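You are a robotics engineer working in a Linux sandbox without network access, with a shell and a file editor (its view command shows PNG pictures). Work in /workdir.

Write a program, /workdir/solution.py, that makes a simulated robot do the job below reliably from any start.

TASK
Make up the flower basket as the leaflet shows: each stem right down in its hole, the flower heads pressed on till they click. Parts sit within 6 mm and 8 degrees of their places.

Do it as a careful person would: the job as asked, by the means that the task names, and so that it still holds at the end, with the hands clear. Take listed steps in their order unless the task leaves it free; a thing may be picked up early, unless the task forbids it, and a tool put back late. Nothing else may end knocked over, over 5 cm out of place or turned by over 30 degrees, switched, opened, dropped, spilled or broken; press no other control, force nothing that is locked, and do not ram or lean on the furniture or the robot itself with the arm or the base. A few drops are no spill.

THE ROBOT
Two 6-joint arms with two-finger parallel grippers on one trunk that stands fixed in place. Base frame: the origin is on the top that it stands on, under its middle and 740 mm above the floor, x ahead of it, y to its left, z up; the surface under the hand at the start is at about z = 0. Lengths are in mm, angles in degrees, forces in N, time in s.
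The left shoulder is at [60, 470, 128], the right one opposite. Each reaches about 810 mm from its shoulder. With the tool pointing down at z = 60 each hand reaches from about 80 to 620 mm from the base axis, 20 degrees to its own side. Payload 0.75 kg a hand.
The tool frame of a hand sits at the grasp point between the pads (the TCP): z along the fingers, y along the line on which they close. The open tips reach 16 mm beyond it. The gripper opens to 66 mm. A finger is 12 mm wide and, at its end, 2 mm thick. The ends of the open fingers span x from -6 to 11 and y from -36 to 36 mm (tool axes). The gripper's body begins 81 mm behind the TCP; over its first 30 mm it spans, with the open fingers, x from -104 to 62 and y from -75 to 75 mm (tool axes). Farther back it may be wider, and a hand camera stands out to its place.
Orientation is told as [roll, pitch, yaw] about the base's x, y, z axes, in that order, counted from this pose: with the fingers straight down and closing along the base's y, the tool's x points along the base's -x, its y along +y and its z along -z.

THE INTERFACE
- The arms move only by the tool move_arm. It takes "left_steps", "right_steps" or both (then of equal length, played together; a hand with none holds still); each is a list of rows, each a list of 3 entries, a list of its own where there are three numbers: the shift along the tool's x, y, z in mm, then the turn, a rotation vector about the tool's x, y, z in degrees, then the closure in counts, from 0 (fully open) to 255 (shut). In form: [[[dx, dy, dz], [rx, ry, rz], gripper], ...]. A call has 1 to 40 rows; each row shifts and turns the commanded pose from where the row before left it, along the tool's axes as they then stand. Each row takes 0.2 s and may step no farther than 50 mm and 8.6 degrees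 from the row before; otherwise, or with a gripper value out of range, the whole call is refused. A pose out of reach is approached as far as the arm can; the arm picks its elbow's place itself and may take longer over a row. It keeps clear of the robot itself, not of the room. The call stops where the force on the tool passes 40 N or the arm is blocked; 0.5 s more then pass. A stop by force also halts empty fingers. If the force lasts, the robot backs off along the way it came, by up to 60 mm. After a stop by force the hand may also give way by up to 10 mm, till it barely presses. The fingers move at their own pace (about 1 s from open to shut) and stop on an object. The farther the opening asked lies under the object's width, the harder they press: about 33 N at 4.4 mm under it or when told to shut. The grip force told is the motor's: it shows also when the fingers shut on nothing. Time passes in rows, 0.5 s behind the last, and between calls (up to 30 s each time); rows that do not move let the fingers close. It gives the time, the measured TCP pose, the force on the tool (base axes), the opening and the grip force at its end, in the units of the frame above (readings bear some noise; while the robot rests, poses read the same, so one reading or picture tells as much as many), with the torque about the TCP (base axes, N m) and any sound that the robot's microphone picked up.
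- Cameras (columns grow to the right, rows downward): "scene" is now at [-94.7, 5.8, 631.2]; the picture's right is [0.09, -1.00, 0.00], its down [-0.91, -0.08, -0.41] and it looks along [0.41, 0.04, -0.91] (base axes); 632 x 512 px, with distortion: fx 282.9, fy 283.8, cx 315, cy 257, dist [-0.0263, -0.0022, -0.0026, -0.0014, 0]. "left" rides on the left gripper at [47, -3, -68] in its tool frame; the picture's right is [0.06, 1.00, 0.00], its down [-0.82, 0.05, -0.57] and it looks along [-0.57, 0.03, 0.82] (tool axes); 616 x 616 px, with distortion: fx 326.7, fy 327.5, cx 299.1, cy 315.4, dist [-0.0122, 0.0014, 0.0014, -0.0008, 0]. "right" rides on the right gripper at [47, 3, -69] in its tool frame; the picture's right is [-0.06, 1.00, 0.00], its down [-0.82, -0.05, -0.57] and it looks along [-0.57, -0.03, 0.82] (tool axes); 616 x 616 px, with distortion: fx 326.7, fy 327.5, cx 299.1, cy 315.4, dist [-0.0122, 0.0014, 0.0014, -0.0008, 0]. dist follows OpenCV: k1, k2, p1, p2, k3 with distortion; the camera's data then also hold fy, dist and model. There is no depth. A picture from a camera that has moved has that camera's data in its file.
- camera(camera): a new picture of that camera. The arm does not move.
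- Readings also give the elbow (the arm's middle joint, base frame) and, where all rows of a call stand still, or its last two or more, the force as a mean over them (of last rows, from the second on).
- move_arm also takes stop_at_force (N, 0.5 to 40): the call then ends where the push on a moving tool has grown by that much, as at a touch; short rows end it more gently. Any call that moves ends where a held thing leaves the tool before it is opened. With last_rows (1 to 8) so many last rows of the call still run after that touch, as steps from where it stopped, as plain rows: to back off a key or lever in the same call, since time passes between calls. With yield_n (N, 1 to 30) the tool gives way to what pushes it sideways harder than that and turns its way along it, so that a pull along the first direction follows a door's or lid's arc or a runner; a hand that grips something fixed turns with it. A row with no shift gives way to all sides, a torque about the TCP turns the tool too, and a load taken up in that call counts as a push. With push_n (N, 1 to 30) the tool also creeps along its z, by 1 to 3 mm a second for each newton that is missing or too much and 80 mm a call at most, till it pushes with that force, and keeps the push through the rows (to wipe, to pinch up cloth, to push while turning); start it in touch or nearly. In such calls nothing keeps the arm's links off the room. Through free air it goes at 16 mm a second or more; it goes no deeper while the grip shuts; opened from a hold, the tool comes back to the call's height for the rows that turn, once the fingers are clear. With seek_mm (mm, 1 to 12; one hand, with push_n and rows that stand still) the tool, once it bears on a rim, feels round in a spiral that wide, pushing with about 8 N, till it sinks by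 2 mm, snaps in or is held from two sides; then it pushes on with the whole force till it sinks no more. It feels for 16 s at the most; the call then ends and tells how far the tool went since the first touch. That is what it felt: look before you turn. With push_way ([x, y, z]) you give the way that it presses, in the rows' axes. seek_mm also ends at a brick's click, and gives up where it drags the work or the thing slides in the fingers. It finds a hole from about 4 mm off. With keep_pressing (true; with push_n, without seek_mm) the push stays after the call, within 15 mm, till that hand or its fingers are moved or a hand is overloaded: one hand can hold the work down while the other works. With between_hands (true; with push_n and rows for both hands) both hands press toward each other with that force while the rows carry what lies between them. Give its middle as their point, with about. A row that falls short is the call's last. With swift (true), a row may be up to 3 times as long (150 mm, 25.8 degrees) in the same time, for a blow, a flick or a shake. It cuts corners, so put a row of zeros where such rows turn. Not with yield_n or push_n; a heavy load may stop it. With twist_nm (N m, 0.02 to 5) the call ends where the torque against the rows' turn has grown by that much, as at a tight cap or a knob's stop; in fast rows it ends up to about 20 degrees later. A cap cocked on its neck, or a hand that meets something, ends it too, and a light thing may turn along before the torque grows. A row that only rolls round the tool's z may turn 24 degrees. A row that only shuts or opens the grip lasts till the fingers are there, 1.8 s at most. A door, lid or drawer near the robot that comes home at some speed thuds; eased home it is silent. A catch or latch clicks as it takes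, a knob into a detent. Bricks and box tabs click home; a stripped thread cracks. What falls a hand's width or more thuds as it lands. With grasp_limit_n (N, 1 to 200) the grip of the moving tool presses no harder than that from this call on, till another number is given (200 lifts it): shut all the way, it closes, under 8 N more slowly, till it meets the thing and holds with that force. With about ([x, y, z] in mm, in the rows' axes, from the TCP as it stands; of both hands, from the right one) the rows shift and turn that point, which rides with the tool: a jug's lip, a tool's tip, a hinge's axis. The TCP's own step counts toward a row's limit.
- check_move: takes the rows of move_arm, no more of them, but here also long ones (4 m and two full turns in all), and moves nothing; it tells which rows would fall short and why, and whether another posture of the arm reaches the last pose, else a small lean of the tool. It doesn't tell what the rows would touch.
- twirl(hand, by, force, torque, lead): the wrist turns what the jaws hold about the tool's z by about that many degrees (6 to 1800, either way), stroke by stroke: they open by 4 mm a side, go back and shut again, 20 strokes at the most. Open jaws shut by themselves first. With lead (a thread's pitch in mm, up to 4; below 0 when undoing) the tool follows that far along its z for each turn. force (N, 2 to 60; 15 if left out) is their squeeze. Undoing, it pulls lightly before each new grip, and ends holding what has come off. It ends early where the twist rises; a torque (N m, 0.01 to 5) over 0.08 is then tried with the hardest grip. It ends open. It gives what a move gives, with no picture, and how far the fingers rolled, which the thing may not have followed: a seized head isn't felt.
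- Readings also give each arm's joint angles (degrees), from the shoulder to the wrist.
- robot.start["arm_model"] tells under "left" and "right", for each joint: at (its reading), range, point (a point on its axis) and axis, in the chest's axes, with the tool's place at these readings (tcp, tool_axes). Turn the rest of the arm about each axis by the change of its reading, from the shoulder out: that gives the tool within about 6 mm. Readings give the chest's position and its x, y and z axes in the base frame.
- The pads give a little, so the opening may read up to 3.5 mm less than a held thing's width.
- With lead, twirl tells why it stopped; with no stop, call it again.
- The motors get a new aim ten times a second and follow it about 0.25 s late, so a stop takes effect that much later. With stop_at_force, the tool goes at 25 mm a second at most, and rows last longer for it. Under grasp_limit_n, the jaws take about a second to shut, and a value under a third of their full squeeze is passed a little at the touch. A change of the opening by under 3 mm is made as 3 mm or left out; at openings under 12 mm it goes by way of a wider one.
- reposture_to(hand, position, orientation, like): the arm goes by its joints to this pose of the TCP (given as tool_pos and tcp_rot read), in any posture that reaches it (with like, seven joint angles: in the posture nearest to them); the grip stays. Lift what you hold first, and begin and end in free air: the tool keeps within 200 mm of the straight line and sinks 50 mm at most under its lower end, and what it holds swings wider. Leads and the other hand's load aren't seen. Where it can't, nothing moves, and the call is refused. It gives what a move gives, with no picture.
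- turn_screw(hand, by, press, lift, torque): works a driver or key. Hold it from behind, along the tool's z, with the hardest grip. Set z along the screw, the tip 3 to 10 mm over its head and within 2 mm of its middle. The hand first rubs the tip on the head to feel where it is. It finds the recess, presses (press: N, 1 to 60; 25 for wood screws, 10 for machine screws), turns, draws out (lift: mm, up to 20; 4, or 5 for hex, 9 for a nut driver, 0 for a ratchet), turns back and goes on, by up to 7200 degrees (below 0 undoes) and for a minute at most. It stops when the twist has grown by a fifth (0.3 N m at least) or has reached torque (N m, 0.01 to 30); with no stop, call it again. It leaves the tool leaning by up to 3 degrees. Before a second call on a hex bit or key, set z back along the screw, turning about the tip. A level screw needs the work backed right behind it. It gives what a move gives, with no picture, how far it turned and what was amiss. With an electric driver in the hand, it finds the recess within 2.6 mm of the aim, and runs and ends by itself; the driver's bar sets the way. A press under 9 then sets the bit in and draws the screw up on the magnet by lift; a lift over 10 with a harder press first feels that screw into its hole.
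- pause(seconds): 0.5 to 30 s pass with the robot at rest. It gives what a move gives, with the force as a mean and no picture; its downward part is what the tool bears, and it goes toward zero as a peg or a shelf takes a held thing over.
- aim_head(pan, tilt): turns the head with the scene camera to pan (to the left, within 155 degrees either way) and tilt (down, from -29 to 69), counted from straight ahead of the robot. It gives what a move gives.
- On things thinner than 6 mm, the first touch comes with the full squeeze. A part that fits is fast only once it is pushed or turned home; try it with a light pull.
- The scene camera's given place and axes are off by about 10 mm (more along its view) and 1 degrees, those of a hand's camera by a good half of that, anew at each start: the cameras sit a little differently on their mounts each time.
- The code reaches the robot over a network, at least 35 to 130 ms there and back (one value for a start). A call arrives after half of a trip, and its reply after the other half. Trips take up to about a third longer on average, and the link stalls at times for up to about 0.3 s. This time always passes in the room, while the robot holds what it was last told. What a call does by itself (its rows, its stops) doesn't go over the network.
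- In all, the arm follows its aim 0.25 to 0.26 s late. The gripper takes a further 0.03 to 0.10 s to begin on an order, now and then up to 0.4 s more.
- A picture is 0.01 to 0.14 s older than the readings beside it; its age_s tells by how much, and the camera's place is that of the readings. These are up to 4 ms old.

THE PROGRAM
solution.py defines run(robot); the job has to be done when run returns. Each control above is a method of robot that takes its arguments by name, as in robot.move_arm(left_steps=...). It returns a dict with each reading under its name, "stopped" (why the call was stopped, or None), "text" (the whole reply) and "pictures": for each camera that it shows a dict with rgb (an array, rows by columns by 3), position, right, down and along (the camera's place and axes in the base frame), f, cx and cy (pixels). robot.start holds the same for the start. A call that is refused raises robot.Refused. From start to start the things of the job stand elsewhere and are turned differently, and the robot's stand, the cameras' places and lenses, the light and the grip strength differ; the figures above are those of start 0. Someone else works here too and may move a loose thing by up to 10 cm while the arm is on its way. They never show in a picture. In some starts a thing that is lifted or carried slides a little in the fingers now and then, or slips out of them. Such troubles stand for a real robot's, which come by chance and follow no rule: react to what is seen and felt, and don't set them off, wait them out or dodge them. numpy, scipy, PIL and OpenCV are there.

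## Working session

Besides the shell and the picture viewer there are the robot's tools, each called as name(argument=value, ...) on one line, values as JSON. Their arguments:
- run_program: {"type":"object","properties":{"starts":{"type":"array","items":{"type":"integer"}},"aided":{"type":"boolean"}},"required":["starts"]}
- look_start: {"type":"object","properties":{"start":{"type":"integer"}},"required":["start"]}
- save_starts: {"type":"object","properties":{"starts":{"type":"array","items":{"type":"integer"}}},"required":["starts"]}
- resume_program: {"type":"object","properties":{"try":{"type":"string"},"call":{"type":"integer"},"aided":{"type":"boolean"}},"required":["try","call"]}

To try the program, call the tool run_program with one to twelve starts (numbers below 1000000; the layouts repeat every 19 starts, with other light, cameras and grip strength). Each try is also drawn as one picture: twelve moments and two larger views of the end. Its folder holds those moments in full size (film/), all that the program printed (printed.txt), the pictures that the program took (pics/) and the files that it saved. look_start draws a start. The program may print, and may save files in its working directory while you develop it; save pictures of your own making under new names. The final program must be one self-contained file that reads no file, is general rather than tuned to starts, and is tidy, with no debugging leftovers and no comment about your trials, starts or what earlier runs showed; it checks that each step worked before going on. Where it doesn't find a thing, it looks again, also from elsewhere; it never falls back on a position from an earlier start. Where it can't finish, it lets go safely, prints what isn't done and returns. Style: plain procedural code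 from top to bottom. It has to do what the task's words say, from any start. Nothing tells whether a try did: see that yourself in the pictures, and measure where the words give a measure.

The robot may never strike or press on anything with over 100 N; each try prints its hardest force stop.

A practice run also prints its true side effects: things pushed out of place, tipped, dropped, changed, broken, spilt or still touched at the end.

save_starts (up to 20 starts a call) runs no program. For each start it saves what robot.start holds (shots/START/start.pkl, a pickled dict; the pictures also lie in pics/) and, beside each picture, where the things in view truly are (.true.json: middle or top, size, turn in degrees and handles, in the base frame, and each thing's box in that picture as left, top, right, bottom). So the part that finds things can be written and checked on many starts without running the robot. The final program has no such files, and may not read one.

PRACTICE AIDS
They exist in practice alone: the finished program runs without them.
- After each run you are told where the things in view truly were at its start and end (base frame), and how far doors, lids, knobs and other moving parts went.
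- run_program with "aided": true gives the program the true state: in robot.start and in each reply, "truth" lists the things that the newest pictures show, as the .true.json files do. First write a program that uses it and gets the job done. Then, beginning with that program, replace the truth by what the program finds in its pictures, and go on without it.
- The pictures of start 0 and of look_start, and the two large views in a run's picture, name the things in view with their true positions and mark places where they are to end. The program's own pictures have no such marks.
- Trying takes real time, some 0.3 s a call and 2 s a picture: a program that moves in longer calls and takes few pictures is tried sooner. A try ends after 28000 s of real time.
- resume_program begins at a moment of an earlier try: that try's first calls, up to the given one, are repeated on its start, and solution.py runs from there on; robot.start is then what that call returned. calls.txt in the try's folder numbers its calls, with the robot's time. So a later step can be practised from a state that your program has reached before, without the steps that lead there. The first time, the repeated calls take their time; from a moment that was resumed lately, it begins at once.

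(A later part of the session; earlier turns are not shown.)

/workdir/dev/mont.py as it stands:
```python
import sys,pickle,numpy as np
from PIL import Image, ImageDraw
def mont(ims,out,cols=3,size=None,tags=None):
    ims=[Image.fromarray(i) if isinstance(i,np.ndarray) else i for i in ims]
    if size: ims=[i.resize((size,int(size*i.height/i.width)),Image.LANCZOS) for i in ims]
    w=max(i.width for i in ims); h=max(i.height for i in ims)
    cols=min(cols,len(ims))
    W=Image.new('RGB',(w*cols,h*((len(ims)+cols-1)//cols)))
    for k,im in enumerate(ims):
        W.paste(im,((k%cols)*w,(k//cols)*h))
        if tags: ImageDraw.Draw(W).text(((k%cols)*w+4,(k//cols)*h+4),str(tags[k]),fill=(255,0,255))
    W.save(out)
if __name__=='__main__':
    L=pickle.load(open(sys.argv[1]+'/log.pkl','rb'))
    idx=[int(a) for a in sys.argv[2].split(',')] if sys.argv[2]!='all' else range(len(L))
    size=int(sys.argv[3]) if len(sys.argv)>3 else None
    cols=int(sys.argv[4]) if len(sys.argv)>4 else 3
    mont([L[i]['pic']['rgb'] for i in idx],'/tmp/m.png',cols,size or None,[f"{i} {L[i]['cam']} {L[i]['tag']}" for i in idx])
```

View /tmp/m.png

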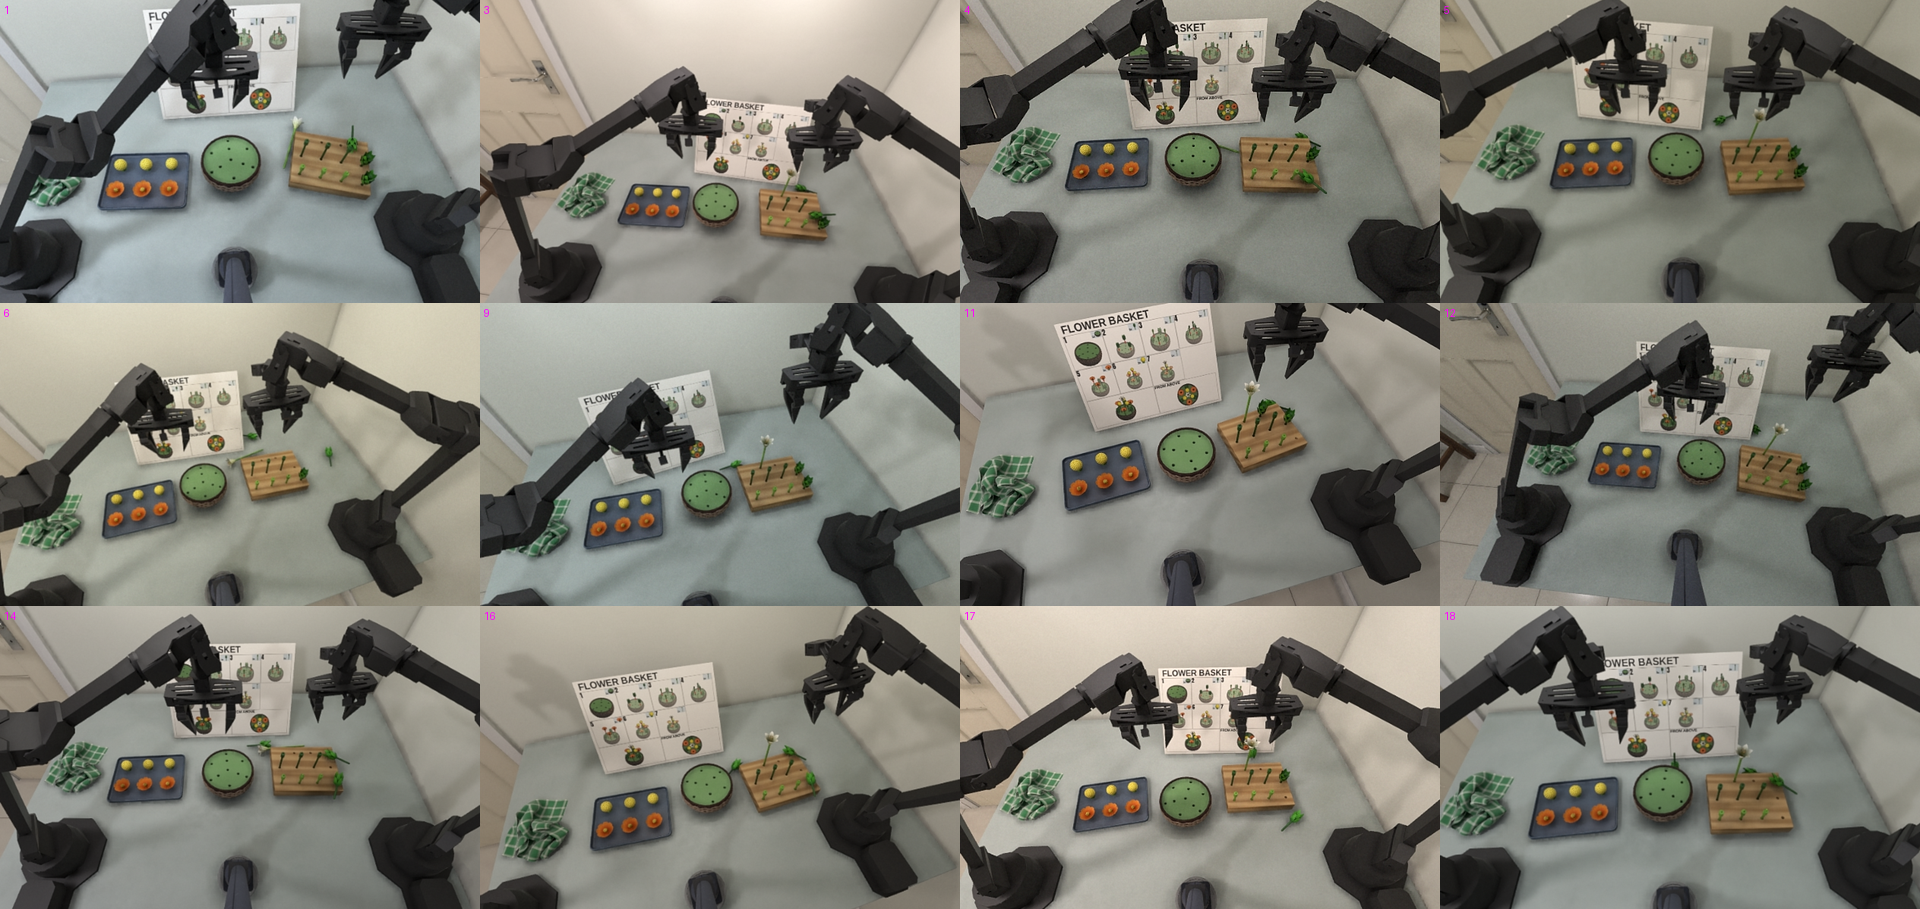

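```bash
cd /workdir; ls src dev; wc -l src/* dev/*.py
```

```text
dev:
base0.py
cal0.py
cal1.py
cal2.py
cal3.py
cal4.py
cal5.py
dead.py
devlib.py
drift.py
e10.py
e11.py
e12.py
e13.py
e14.py
e2.py
e3.py
e4.py
e5.py
e6.py
e7.py
e8.py
e9.py
fr1.py
holes0.py
kin0.py
lib.py
mont.py
stiff.py

src:
10_geometry.py
20_arm.py
30_camera.py
40_calibrate.py
  147 src/10_geometry.py
  174 src/20_arm.py
   86 src/30_camera.py
  119 src/40_calibrate.py
   48 dev/base0.py
   36 dev/cal0.py
   41 dev/cal1.py
   72 dev/cal2.py
   32 dev/cal3.py
   43 dev/cal4.py
   11 dev/cal5.py
   22 dev/dead.py
   59 dev/devlib.py
   17 dev/drift.py
   62 dev/e10.py
   22 dev/e11.py
   19 dev/e12.py
   63 dev/e13.py
   65 dev/e14.py
   22 dev/e2.py
   35 dev/e3.py
   19 dev/e4.py
   20 dev/e5.py
   35 dev/e6.py
   48 dev/e7.py
   50 dev/e8.py
   31 dev/e9.py
   18 dev/fr1.py
   34 dev/holes0.py
   19 dev/kin0.py
   27 dev/lib.py
   18 dev/mont.py
   18 dev/stiff.py
 1532 total
```

```bash
cd /workdir; cat src/10_geometry.py src/20_arm.py
```

```text
"""Makes up the flower basket: sprigs, short stems, long stems, cosmos heads, pompom heads, lily.

Lengths are in mm and angles in degrees. A pose is a 4 x 4 matrix in the base frame.
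A part's pose has its origin at the part's foot and its z along the part's axis.
"""
import cv2
import numpy as np
from scipy import ndimage
from scipy.optimize import least_squares
from scipy.spatial.transform import Rotation

# ---------------------------------------------------------------- geometry

UP = np.array([0.0, 0.0, 1.0])
SIDE = {"left": -1, "right": 1}
OTHER = {"left": "right", "right": "left"}
SHOULDER = {"left": np.array([60.0, 470.0, 128.1]), "right": np.array([60.0, -470.0, 128.1])}
UPPER_ARM = np.array([59.55, 0.0, 300.0])
FOREARM = 300.0
HAND = 199.7
JOINT_LOW = np.array([-168, -98, 22, -168, -98, -170])
JOINT_HIGH = np.array([168, 66, 168, 168, 121, 170])


def norm(v):
    return np.linalg.norm(v, axis=-1)


def unit(v):
    return v / (norm(v)[..., None] + 1e-12)


def shift(v):
    v = np.asarray(v, float)
    pose = np.tile(np.eye(4), v.shape[:-1] + (1, 1))
    pose[..., :3, 3] = v
    return pose


def turn(axis, angle):
    """Turn about the x, y or z axis (0, 1, 2)."""
    angle = np.radians(angle)
    i, j = (axis + 1) % 3, (axis + 2) % 3
    pose = np.tile(np.eye(4), np.shape(angle) + (1, 1))
    pose[..., i, i] = pose[..., j, j] = np.cos(angle)
    pose[..., j, i] = np.sin(angle)
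    pose[..., i, j] = -np.sin(angle)
    return pose


def twist(step):
    """Pose made of a shift and a rotation vector."""
    pose = shift(step[:3])
    pose[:3, :3] = Rotation.from_rotvec(step[3:], degrees=True).as_matrix()
    return pose


def untwist(pose):
    return np.r_[pose[:3, 3], Rotation.from_matrix(pose[:3, :3]).as_rotvec(degrees=True)]


def inverse(pose):
    return np.linalg.inv(pose)


def place(pose, points):
    """Points of a pose's own frame in the frame that the pose is given in."""
    points = np.asarray(points, float)
    if points.ndim == 1:
        return pose[..., :3, :3] @ points + pose[..., :3, 3]
    return points @ np.swapaxes(pose[..., :3, :3], -1, -2) + pose[..., None, :3, 3]


def origin(pose):
    return pose[..., :3, 3]


def axis_of(pose):
    return pose[..., :3, 2]


def along(point, direction):
    """Pose at a point with its z along a direction."""
    direction = unit(np.asarray(direction, float))
    heading = np.degrees(np.arctan2(direction[..., 1], direction[..., 0]))
    return shift(point) @ turn(2, heading) @ turn(1, angle_between(direction, UP))


def angle_between(a, b):
    return np.degrees(np.arccos(np.clip((unit(a) * unit(b)).sum(-1), -1, 1)))


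def bearing(v):
    return np.degrees(np.arctan2(v[..., 1], v[..., 0]))


def wrap(angle, period=360):
    return (angle + period / 2) % period - period / 2


def pointing(heading, lean):
    """Tool axes with the fingers leaning from straight down toward a heading."""
    return turn(2, heading) @ turn(1, 180 - np.asarray(lean, float))


def grid(*ranges):
    return [values.ravel() for values in np.meshgrid(*ranges, indexing="ij")]


def arm_frames(hand, joints):
    """Poses of the upper arm, the forearm, the wrist and the tool."""
    q, side = np.moveaxis(np.asarray(joints, float), -1, 0), SIDE[hand]
    upper = shift(SHOULDER[hand]) @ turn(2, side * q[0]) @ turn(1, q[1])
    fore = upper @ shift(UPPER_ARM) @ turn(1, q[2]) @ turn(2, side * q[3])
    wrist = fore @ shift(FOREARM * UP) @ turn(1, q[4])
    return upper, fore, wrist, wrist @ turn(2, side * q[5]) @ shift(HAND * UP)


def tool_at(hand, joints):
    return arm_frames(hand, joints)[3]


def joints_for(hand, tool, like=None):
    """Joint angles for tool poses, with the wrist nearest to `like`; NaN where out of reach."""
    side, upper = SIDE[hand], norm(UPPER_ARM)
    wrist = origin(tool) - HAND * axis_of(tool) - SHOULDER[hand]
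    span, crank = norm(wrist), angle_between(UPPER_ARM, UP)
    with np.errstate(invalid="ignore"):
        elbow = np.degrees(np.arccos((span**2 - upper**2 - FOREARM**2) / (2 * upper * FOREARM)))
        lift = np.degrees(np.arccos((span**2 + upper**2 - FOREARM**2) / (2 * upper * span)))
    waist, pitch = bearing(wrist), angle_between(wrist, UP) - lift
    rest = np.swapaxes(turn(2, waist) @ turn(1, pitch + elbow), -1, -2) @ tool
    joints = np.stack([side * waist, pitch - crank, elbow + crank, side * bearing(axis_of(rest)),
                       angle_between(axis_of(rest), UP), side * bearing(rest[..., 2, :2] * [-1, 1])], -1)
    flipped = wrap(joints * [1, 1, 1, 1, -1, 1] + [0, 0, 0, 180, 0, 180])
    roll = 0 if like is None else np.asarray(like)[..., 3]
    joints = np.where((abs(flipped[..., 3] - roll) < abs(joints[..., 3] - roll))[..., None], flipped, joints)
    allowed = ((joints >= JOINT_LOW) & (joints <= JOINT_HIGH)).all(-1)
    return np.where(allowed[..., None], joints, np.nan)


def joint_step(hand, joints, tool):
    """Least change of the joints that brings the tool to a nearby pose."""
    poses = tool_at(hand, joints + np.vstack([np.zeros(6), 0.01 * np.eye(6)]))
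    back = inverse(poses[0])
    slopes = np.array([untwist(back @ pose) / 0.01 for pose in poses[1:]]).T
    return np.linalg.solve(slopes.T @ slopes + 0.02 * np.eye(6), slopes.T @ untwist(back @ tool))


# ---------------------------------------------------------------- driving the arms

FULL_OPENING = 66.0
FRICTION_PLAY = np.array([0.13, 0.62, 0.40, 0.12, 0.12, 0.05])
COMPLIANCE = np.array([0.2, 0.225, 0.2, 0.2, 0.15, 0.2])
STILL = [0.0, 0.0, 0.0]

ARM = {}
WORLD = {}


class Trouble(Exception):
    """A step did not go as planned."""


def read_pose(reply, hand):
    roll, pitch, yaw = reply[hand + "_tcp_rot"]
    return shift(reply[hand + "_tool_pos"]) @ turn(2, yaw) @ turn(1, pitch) @ turn(0, roll) @ turn(1, 180)


def joint_error(hand, joints):
    """How far the joints truly stand from their readings."""
    calibration = ARM[hand]["calibration"]
    return calibration[:6] + calibration[12] * reach_of(hand, joints)[..., None] * np.eye(6)[1]


def reach_of(hand, joints):
    """How far the hand is from the shoulder, as a share of the usual distance less one."""
    middle = place(tool_at(hand, joints), [0, 0, -150])
    return norm((middle - SHOULDER[hand])[..., :2]) / 500 - 1


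def sag(hand, joints):
    """How far the joints sink below their command."""
    return (np.array([0, 1.1, 0.42, 0, 0.1, 0]) + 1.1 * reach_of(hand, joints)[..., None] * np.eye(6)[1])


def take_readings(reply):
    for hand, arm in ARM.items():
        coarse = np.delete(np.array(reply[hand + "_joint angles"], float), 2)
        arm["read"] = coarse + joint_step(hand, coarse, read_pose(reply, hand))
        arm["width"] = reply[hand + "_width"]
        arm["force"] = np.array(reply[hand + "_force"], float)
    WORLD["snaps"] += "snap" in str(reply.get("heard"))
    return reply


def joints_now(hand):
    return ARM[hand]["read"] + joint_error(hand, ARM[hand]["read"])


def tool_now(hand):
    return tool_at(hand, joints_now(hand))


def resync(hand):
    """After a stop the arm is commanded to stay where it is."""
    arm = ARM[hand]
    arm["command"] = tool_at(hand, arm["read"] - sag(hand, arm["read"]))
    arm["aim"], arm["play"] = joints_now(hand), np.zeros(6)


def command_for(hand, joints, force=STILL):
    """Tool pose to command for the joints to end at given angles, ahead of their sag and friction."""
    arm = ARM[hand]
    arm["play"] = np.clip(arm["play"] + (joints - arm["aim"]) / 0.03, -1, 1)
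    arm["aim"] = joints
    lead = FRICTION_PLAY * arm["play"] - sag(hand, joints) + strain(hand, joints, force)
    return tool_at(hand, joints - joint_error(hand, joints) + lead)


def swing(robot, hand, joints):
    """Moves the arm by its joints. Returns why it stopped, or None."""
    arm = ARM[hand]
    command = command_for(hand, joints)
    position = origin(command).round(1)
    yaw, pitch, roll = Rotation.from_matrix((command @ turn(1, 180))[:3, :3]).as_euler("ZYX", degrees=True).round(1)
    reply = robot.reposture_to(hand=hand, position=position.tolist(), orientation=[roll, pitch, yaw],
                               like=np.insert(joints, 2, 0).tolist())
    arm["command"] = shift(position) @ turn(2, yaw) @ turn(1, pitch) @ turn(0, roll) @ turn(1, 180)
    if take_readings(reply)["stopped"]:
        resync(hand)
    return reply["stopped"]


def levers(hand, joints, point=STILL):
    """How far a point of the tool goes for one degree of each joint."""
    points = place(tool_at(hand, joints + np.vstack([np.zeros(6), 0.01 * np.eye(6)])), point)
    return (points[1:] - points[0]) / 0.01


def strain(hand, joints, force):
    """How far the joints must be commanded beyond their place for the tool to exert a force."""
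    return COMPLIANCE * (np.degrees(levers(hand, joints)) @ force) / 1000


def follow(robot, hand, path, rest=1, forces=None, **options):
    """Leads the joints along a path. Returns why the arm stopped, or None."""
    arm, rows = ARM[hand], []
    for joints, force in zip(path, np.zeros((len(path), 3)) if forces is None else forces):
        command = command_for(hand, joints, force)
        step = untwist(inverse(arm["command"]) @ command)
        for left in range(int(max(norm(step[:3]) / 48, norm(step[3:]) / 8.3)) + 1, 0, -1):
            step = (untwist(inverse(arm["command"]) @ command) / left).round(1)
            rows.append([step[:3].tolist(), step[3:].tolist(), arm["closure"]])
            arm["command"] = arm["command"] @ twist(step)
    rows += [[STILL, STILL, arm["closure"]]] * rest
    for first in range(0, len(rows), 40):
        reply = take_readings(robot.move_arm(**{hand + "_steps": rows[first:first + 40]}, **options))
        if reply["stopped"]:
            resync(hand)
            return reply["stopped"]
    return None


def line_path(hand, start, goal, step, like):
    """Joints along a straight line of the tool; NaN where it leaves the arm's reach."""
    way = untwist(inverse(start) @ goal)
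    count = int(max(norm(way[:3]), 4 * norm(way[3:])) / step) + 1
    path = []
    for share in np.arange(1, count + 1) / count:
        like = joints_for(hand, start @ twist(way * share), like)
        path.append(like)


def move_straight(robot, hand, goal, step=10.0, **options):
    aim = ARM[hand]["aim"]
    path = line_path(hand, tool_at(hand, aim), goal, step, aim)
    if np.isnan(path).any():
        raise Trouble("a straight move is out of reach")
    return follow(robot, hand, path, **options)


def nudge(robot, hand, point, target, step=2.5):
    """Takes a point of the tool to a target close by. Small sideways misses are made good by the wrist,
    which has the least friction. Returns what is left of the miss."""
    aim = ARM[hand]["aim"]
    miss = target - place(tool_now(hand), point)
    fine = miss * [1, 1, 0] * (norm(miss[:2]) < 3)
    slopes = levers(hand, aim, point)[:, :2]
    shares = slopes * np.array([0.05, 0, 0.01, 1, 1, 0.5])[:, None]
    correction = np.interp(norm(fine), [0.5, 2], [0.45, 0.85]) * shares @ np.linalg.solve(slopes.T @ shares, fine[:2])
    rise = miss[2] - correction @ levers(hand, aim, point)[:, 2]
    way = np.r_[(miss - fine)[:2], rise * (abs(rise) > 1.2)]
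    path = line_path(hand, tool_at(hand, aim), shift(way) @ tool_at(hand, aim), step, aim) + correction
    if np.isnan(path).any() or follow(robot, hand, path):
        raise Trouble("the hand could not be set in place")
    return target - place(tool_now(hand), point)


def set_opening(robot, hand, opening, squeeze=200):
    arm = ARM[hand]
    arm["closure"] = int(np.clip(round(255 * (1 - opening / FULL_OPENING)), 0, 255))
    take_readings(robot.move_arm(**{hand + "_steps": [[STILL, STILL, arm["closure"]]]}, grasp_limit_n=squeeze))
    return arm["width"]


def wake(robot):
    """Sets up the books that are kept on both arms."""
    start = robot.start
    WORLD.clear()
    WORLD.update(snaps=0, parts=[], rng=np.random.default_rng(0))
    for hand in SIDE:
        axes = np.array(start["arm_model"][hand]["tool_axes"]).T
        tool = shift(start[hand + "_tool_pos"])
        tool[:3, :3] = Rotation.from_matrix(axes).as_matrix()
        ARM[hand] = {"calibration": np.zeros(13), "closure": 0, "holds": None,
                     "mount": inverse(tool) @ given_camera(start["pictures"][hand])}
    take_readings(start)
    for hand in SIDE:
        resync(hand)
```

```bash
cd /workdir; cat src/30_camera.py src/40_calibrate.py; cat dev/devlib.py dev/lib.py
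```

```text
# ---------------------------------------------------------------- cameras

def given_camera(picture):
    pose = shift(picture["position"])
    axes = np.array([picture["right"], picture["down"], picture["along"]]).T
    pose[:3, :3] = Rotation.from_matrix(axes).as_matrix()
    return pose


def camera_mount(hand):
    """True pose of a hand's camera in the tool frame."""
    calibration, mount = ARM[hand]["calibration"], ARM[hand]["mount"]
    return shift(origin(mount)) @ twist(calibration[6:12]) @ shift(-origin(mount)) @ mount


def locate_view(view):
    """Works out where the camera truly was."""
    hand = view["camera"]
    if hand == "scene":
        view["pose"] = view["given"] @ WORLD.get("head_error", np.eye(4))
    else:
        view["tool"] = tool_at(hand, view["read"] + joint_error(hand, view["read"]))
        view["pose"] = view["tool"] @ camera_mount(hand)
    return view


def make_view(camera, picture):
    view = {"camera": camera, "rgb": np.asarray(picture["rgb"], np.uint8), "given": given_camera(picture),
            "focal": np.array([picture["f"], picture.get("fy", picture["f"])]),
            "centre": np.array([picture["cx"], picture["cy"]]),
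            "dist": np.array(picture.get("dist", np.zeros(5)), float)}
    if camera != "scene":
        arm = ARM[camera]
        view["read"] = arm["read"] + joint_step(camera, arm["read"], view["given"] @ inverse(arm["mount"]))
        view["opening"] = arm["width"]
    return locate_view(view)


def look(robot, camera):
    return make_view(camera, robot.camera(camera=camera)["pictures"][camera])


def project(view, points):
    """Pixels of points; far outside the picture for those that the camera cannot see."""
    local = (np.asarray(points, float) - origin(view["pose"])) @ view["pose"][:3, :3]
    depth = np.maximum(local[..., 2], 1e-3)
    x, y = np.clip(local[..., 0] / depth, -2, 2), np.clip(local[..., 1] / depth, -2, 2)
    k1, k2, p1, p2, k3 = view["dist"]
    r2 = x * x + y * y
    gain = 1 + np.minimum(r2, 3) * (k1 + np.minimum(r2, 3) * (k2 + np.minimum(r2, 3) * k3))
    bent = np.stack([x * gain + 2 * p1 * x * y + p2 * (r2 + 2 * x * x),
                     y * gain + 2 * p2 * x * y + p1 * (r2 + 2 * y * y)], -1)
    return np.where(local[..., 2:] > 5, bent * view["focal"] + view["centre"], -999)


def camera_rays(view, pixels):
    """Rays through pixels, in the camera's own frame, at unit depth."""
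    matrix = np.array([[view["focal"][0], 0, view["centre"][0]], [0, view["focal"][1], view["centre"][1]], [0, 0, 1]])
    pixels = np.asarray(pixels, float).reshape(-1, 1, 2)
    if not len(pixels):
        return np.zeros((0, 3))
    flat = cv2.undistortPoints(pixels, matrix, view["dist"]).reshape(-1, 2)
    return np.c_[flat, np.ones(len(flat))]


def at_height(view, pixels, height):
    """Points at a height that the pixels show; NaN for rays that do not go down to it."""
    rays, eye = camera_rays(view, pixels) @ view["pose"][:3, :3].T, origin(view["pose"])
    with np.errstate(divide="ignore"):
        lengths = (height - eye[2]) / rays[:, 2]
    return eye + rays * np.where((lengths > 0) & (lengths < 3000), lengths, np.nan)[:, None]


def in_picture(view, pixels, border=1):
    size = np.array(view["rgb"].shape[1::-1])
    return ((pixels >= border) & (pixels <= size - 1 - border)).all(-1)


def sample(image, pixels):
    """Values of an image between its pixels."""
    flat = np.asarray(pixels, np.float32).reshape(-1, 2)
    padded = np.resize(flat, (len(flat) // 1000 + 1, 1000, 2))
    values = cv2.remap(image, padded, None, cv2.INTER_LINEAR, borderMode=cv2.BORDER_REPLICATE)
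    return values.reshape((-1,) + image.shape[2:])[:len(flat)].reshape(pixels.shape[:-1] + image.shape[2:])


# ---------------------------------------------------------------- the basket's holes and self-calibration

HOLE_LEVEL = 53.5
HOLE_RINGS = {"lily": (0, [0]), "long stem": (34.95, [0, 120, 240]),
              "short stem": (55.9, [60, 180, 300]), "leaf sprig": (61.8, [0, 120, 240])}
HOLE_KINDS = [kind for kind, (_, angles) in HOLE_RINGS.items() for _ in angles]
HOLES = np.array([place(turn(2, angle), [radius, 0, HOLE_LEVEL])
                  for radius, angles in HOLE_RINGS.values() for angle in angles])
# Outline of the open fingers as a hand's camera sees it: back, end and inner edge, in the tool frame.
FINGER_EDGES = np.array([[[16.8, -50.7, -25], [8.5, -33.33, 16]], [[8.0, -33, 16], [-1.85, -33, 16]],
                         [[-1.88, -32.96, 16], [-18.2, -37.0, -35]], [[16.7, 51.1, -25], [8.04, 35.02, 16]],
                         [[8.0, 32.93, 16], [-1.85, 32.93, 16]], [[-1.79, 32.9, 16], [-17.3, 36.4, -35]]])
CALIBRATION_SPREAD = np.r_[1.2, 1.2, 1.2, 3, 3, 4, 6, 6, 6, 0.6, 0.6, 0.6, 0.4]


def hole_pixels(view):
    """Middles of the small dark spots that have foam all round them."""
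    green = cv2.GaussianBlur(view["rgb"][..., 1].astype(np.float32), (0, 0), 0.6)
    small = view["camera"] == "scene"
    ground = cv2.medianBlur(view["rgb"], 11 if small else 31).astype(np.float32) + 1
    foam = (ground[..., 1] > 1.08 * ground[..., 0]) & (ground[..., 1] > 1.17 * ground[..., 2])
    shade, gap = green / ground[..., 1], 2 if small else 4
    labels, _ = ndimage.label((shade < (0.75 if small else 0.62)) & foam)
    found = []
    for label, box in enumerate(ndimage.find_objects(labels), 1):
        if min(box[0].start, box[1].start) <= gap or box[0].stop + gap >= len(green) \
                or box[1].stop + gap >= green.shape[1]:
            continue
        box = tuple(slice(side.start - gap - 1, side.stop + gap + 1) for side in box)
        spot = labels[box] == label
        distance = ndimage.distance_transform_edt(~spot)
        around = shade[box][(distance > gap - 0.5) & (distance <= gap + 1)]
        if (1 if small else 6) <= spot.sum() <= 600 and np.percentile(around, 8) > 0.8:
            weight = np.clip((0.85 if small else 0.75) - shade[box], 0, 0.3) * (distance <= 2)
            found.append(np.array(ndimage.center_of_mass(weight))[::-1] + [box[1].start, box[0].start])
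    return np.array(found).reshape(-1, 2)


def match_holes(view, pixels, near, tolerance, scales=(1.0,)):
    """Lays the pattern of holes over dark spots. Returns the basket's pose and the (spot, hole) pairs."""
    spots = at_height(view, pixels, HOLE_LEVEL) @ [1, 1j, 0]
    kept = np.nonzero(abs(spots - near @ [1, 1j, 0]) < 190)[0][:30]
    if len(kept) < 3:
        return None, []
    spots, holes = spots[kept], HOLES @ [1, 1j, 0]
    i, j, a, b = grid(range(len(spots)), range(len(spots)), range(len(holes)), range(len(holes)))
    wanted = (i < j) & (a != b)
    i, j, a, b = i[wanted], j[wanted], a[wanted], b[wanted]
    spin = (spots[j] - spots[i]) / (holes[b] - holes[a])
    wanted = (abs(spin) > min(scales) - 0.04) & (abs(spin) < max(scales) + 0.04)
    if not wanted.any():
        return None, []
    spin, middle = spin[wanted], (spots[i] - spin * holes[a])[wanted]
    gaps = abs(spots[None, :, None] - (middle[:, None] + spin[:, None] * holes)[:, None])
    best = np.argmin(np.minimum(gaps.min(1), tolerance).sum(1))
    pairs = [(kept[gaps[best, :, hole].argmin()], hole) for hole in range(len(holes))
             if gaps[best, :, hole].min() < tolerance]
    return shift([middle[best].real, middle[best].imag, 0]) @ turn(2, np.angle(spin[best], deg=True)), pairs


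def finger_outline(views):
    """Rays to points on each of FINGER_EDGES, from pictures that have only the fingers in common."""
    image = np.percentile([view["rgb"].mean(2) for view in views], 70, axis=0).astype(np.float32)
    half, third = len(image) // 2, len(image) // 3
    dark, light = np.percentile(image[half:], [12, 80])
    mask = ndimage.binary_opening(image < dark + 0.35 * (light - dark), iterations=2)
    mask[:third] = False
    labels, _ = ndimage.label(mask)
    fingers = [np.argwhere(labels == label)[:, ::-1].astype(float)
               for label in np.argsort(-np.bincount(labels.ravel())[1:])[:2] + 1]
    edges = []
    for pixels, side in zip(sorted(fingers, key=lambda p: p[:, 0].mean()), (1, -1)):
        near = pixels[np.argmax(pixels @ [0.8 * side, -1])]
        far = pixels[np.argmax(pixels @ [side, 0.1])]
        root = max(pixels[pixels[:, 1] == far[1] + 200], key=lambda p: side * p[0])
        back = min(pixels[pixels[:, 0] == near[0] - 130 * side], key=lambda p: p[1])
        for start, end, shares in ((back, near, np.linspace(0, 0.9, 12)), (near, far, np.linspace(0.2, 0.8, 5)),
                                   (far, root, np.linspace(0.05, 1, 12))):
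            outward = side * unit(end - start)[::-1] * [1, -1]
            points, offsets = start + np.outer(shares, end - start), np.linspace(-5, 5, 41)
            rise = np.diff(sample(image, points[:, None] + np.outer(offsets, outward))).clip(0) ** 2 + 1e-9
            found = rise @ (offsets[1:] - 0.125) / rise.sum(1)
            edges.append(camera_rays(views[0], points + np.outer(found, outward)))
    return edges


def basket_pose(values):
    return shift([values[0], values[1], 0]) @ turn(2, values[2])


def basket_values(pose):
    return np.r_[origin(pose)[:2], bearing(pose[:3, 0])]


def hole_misses(view, basket):
    """Pixels by which the holes that a view shows miss those of the basket."""
    return (project(view, place(basket, HOLES[view["holes"]])) - view["spots"]).ravel()


def fit_calibration(sets, outlines):
    """Fits joint offsets and camera mounts to sets of views, each of one standing of the basket."""
    def misses(values):
        found = []
        for hand, calibration in zip(SIDE, values[:26].reshape(2, 13)):
            ARM[hand]["calibration"] = calibration
            found.append(0.3 * calibration / CALIBRATION_SPREAD)
            for edge, rays in zip(FINGER_EDGES, outlines[hand]):
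                plane = np.cross(*place(inverse(camera_mount(hand)), edge))
                found.append(200 * rays @ plane / norm(plane[:2]))
        for (_, views), basket in zip(sets, values[26:].reshape(-1, 3)):
            found += [hole_misses(locate_view(view), basket_pose(basket)) for view in views]
        return np.concatenate(found)

    values = np.concatenate([ARM[hand]["calibration"] for hand in SIDE] + [basket_values(pose) for pose, _ in sets])
    for loss, scale in (("soft_l1", 5.0), ("cauchy", 0.6)):
        values = least_squares(misses, values, loss=loss, f_scale=scale, max_nfev=25).x
    return basket_pose(values[-3:]), np.median(abs(misses(values)))


# ---- development helpers
import pickle, time
np.set_printoptions(precision=2, suppress=True, linewidth=200)
LOG = []; MOVES = []
def note(*a):
    with open('notes.txt', 'a') as f: print(*a, file=f)
def truth(name, r):
    return [t for t in r['truth'] if t['name'] == name]
def keep(view, tag='', **kw):
    LOG.append(dict(view=view, tag=tag, **kw)); return view
def dump():
    pickle.dump(dict(log=[{**e, 'view': {k: v for k, v in e['view'].items() if k in ('camera','rgb','given','focal','centre','dist','read','opening','tool','pose','holes','spots')}} for e in LOG], arm=ARM, moves=MOVES, world={k: v for k, v in WORLD.items() if k != 'rng'}), open('log.pkl', 'wb'))
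def aimed(hand, target, heading, lean, distance, off=20):
    rot = pointing(heading, lean); cam = rot @ camera_mount(hand)
    ray = (cam @ turn(0, off))[:3, 2]
    return shift(np.asarray(target) - ray * distance - origin(cam)) @ rot
def quick_calibrate(robot, B):
    wake(robot)
    for hand, s in SIDE.items():
        swing(robot, hand, joints_for(hand, shift([340, -s * 270, 290]) @ pointing(s * 30, 15)))
    B = np.r_[B[:2], HOLE_LEVEL]; views = []; outl = {}; ref = None
    for hand, s in SIDE.items():
        home = tool_at(hand, ARM[hand]['aim']); a0 = bearing(B - SHOULDER[hand]); mine = []
        for az, th, dist, off, roll in [(0,30,290,27,0),(-35,35,250,24,0),(-30,20,200,17,15),(0,15,200,15,0),(30,25,200,20,-15),(25,40,210,24,0),(0,35,175,22,0)]:
            T = aimed(hand, B, a0 + s * az, th, dist, off) @ turn(2, roll)
            if hand == 'right' and T[1, 3] < B[1] - 70: T[2, 3] = max(T[2, 3], 205)
            if np.isnan(joints_for(hand, T)).any(): continue
            move_straight(robot, hand, T, 35, rest=2); v = look(robot, hand); px = hole_pixels(v)
            pose, pairs = match_holes(v, px, B, 7, (.8, 1.2)); mine.append(v)
            if len(pairs) < 6: continue
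            ref = pose if ref is None else ref
            k = round(wrap(basket_values(pose)[2] - basket_values(ref)[2]) / 120)
            idx = np.array([h for _, h in pairs]); v['holes'] = np.where(idx == 0, 0, (idx - 1) // 3 * 3 + 1 + (idx - 1 + k) % 3); v['spots'] = px[[i for i, _ in pairs]]
            views.append(keep(v, 'cal'))
        outl[hand] = finger_outline(mine)
        move_straight(robot, hand, home, 35)
    WORLD['basket'], q = fit_calibration([(ref, views)], outl)
    note('cal', q, basket_values(WORLD['basket']), len(views), [len(v['holes']) for v in views])
    for h in SIDE: note(h, ARM[h]['calibration']); ARM[h]['aim'] = ARM[h]['aim'] + joint_error(h, ARM[h]['aim'])
class Spy:
    def __init__(s, robot): s.r = robot; s.start = robot.start; s.Refused = robot.Refused; s.n = 0; s.last = None
    def __getattr__(s, name):
        f = getattr(s.r, name)
        def call(**kw):
            r = f(**kw); s.n += 1; s.last = r
            with open('replies.txt', 'a') as o:
                print('#', s.n, name, {k: (v if 'steps' not in k else len(v)) for k, v in kw.items()}, file=o)
                if name != 'camera': print(r['text'][:1500], file=o)
            if name != 'camera' and 'command' in ARM.get('right', {}): MOVES.append(dict(r={k: v for k, v in r.items() if k not in ('text', 'truth', 'pictures')}, cmd={h: ARM[h]['command'].copy() for h in ARM}, name=name))
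            for l in r['text'].split('\n'):
                if 'leant' in l or 'heard' in l or l.startswith('stopped'): note('!!', s.n, l[:200])
            return r
        return call
def near_truth(r, name, p):
    c = [t for t in r['truth'] if t['name'] == name]
    if not c: return None
    t = min(c, key=lambda t: norm(np.array(t['centre']) - p)); return {k: t[k] for k in ('centre', 'tilt', 'yaw', 'foot_top_z', 'size')}
import glob,sys,os
sys.path.insert(0,'/workdir/dev')
for f in sorted(glob.glob('/workdir/src/*.py')): exec(compile(open(f).read(),f,'exec'))
exec(open('/workdir/dev/devlib.py').read())
from mont import mont
from PIL import Image
def load(run):
    run=sorted(glob.glob(f'/workdir/runs/{run}*'))[-1]
    D=pickle.load(open(run+'/log.pkl','rb')); ARM.clear(); ARM.update(D['arm']); WORLD.clear(); WORLD.update(D['world']); WORLD['rng']=np.random.default_rng(0); return D['log']
def rectify(view,foot,axis,length,half=28,res=0.1):
    # picture laid onto the plane through the axis that faces the camera
    side=unit(np.cross(axis,foot-origin(view['pose'])))
    s,t=np.meshgrid(np.arange(length+4,-4,-res),np.arange(-half,half,res),indexing='ij')
    im=sample(view['rgb'],project(view,foot+s[...,None]*axis+t[...,None]*side))
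    im=(255*(im/255.)**.7).astype(np.uint8)
    for k in range(0,int(length)+4,10):
        y=int((length+4-k)/res); cv2.line(im,(0,y),(25,y),(255,0,0),1); cv2.putText(im,str(k),(0,y),0,.5,(255,0,0))
    for k in range(-20,21,10): x=int((k+half)/res); cv2.line(im,(x,0),(x,15),(255,0,0),1)
    return im
def plot(Y,title='',w=800,h=330,X=None):
    Y=np.atleast_2d(np.asarray(Y,float).T).T; im=np.full((h,w,3),255,np.uint8); lo,hi=np.nanmin(Y),np.nanmax(Y); X=np.arange(len(Y)) if X is None else np.asarray(X)
    fy=lambda v:int(h-15-(v-lo)/(hi-lo+1e-9)*(h-35)); fx=lambda v:int(45+(v-X.min())/(np.ptp(X)+1e-9)*(w-55))
    st=10**np.floor(np.log10((hi-lo)/2.5+1e-9)); st*=2 if (hi-lo)/st>12 else 1
    for v in np.arange(np.ceil(lo/st)*st,hi,st): cv2.line(im,(45,fy(v)),(w,fy(v)),(220,220,220)); cv2.putText(im,f'{v:.3g}',(0,fy(v)+4),0,.4,(0,0,0))
    for v in np.linspace(X.min(),X.max(),9): cv2.putText(im,f'{v:.0f}',(fx(v)-12,h-2),0,.4,(0,0,0))
    for k in range(Y.shape[1]): cv2.polylines(im,[np.array([[fx(x),fy(v)] for x,v in zip(X,Y[:,k]) if v==v])],False,[(255,0,0),(0,160,0),(0,0,255),(200,150,0),(200,0,200),(0,170,170)][k%6],1,cv2.LINE_AA)
    cv2.putText(im,title,(50,14),0,.5,(0,0,0)); return im
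```

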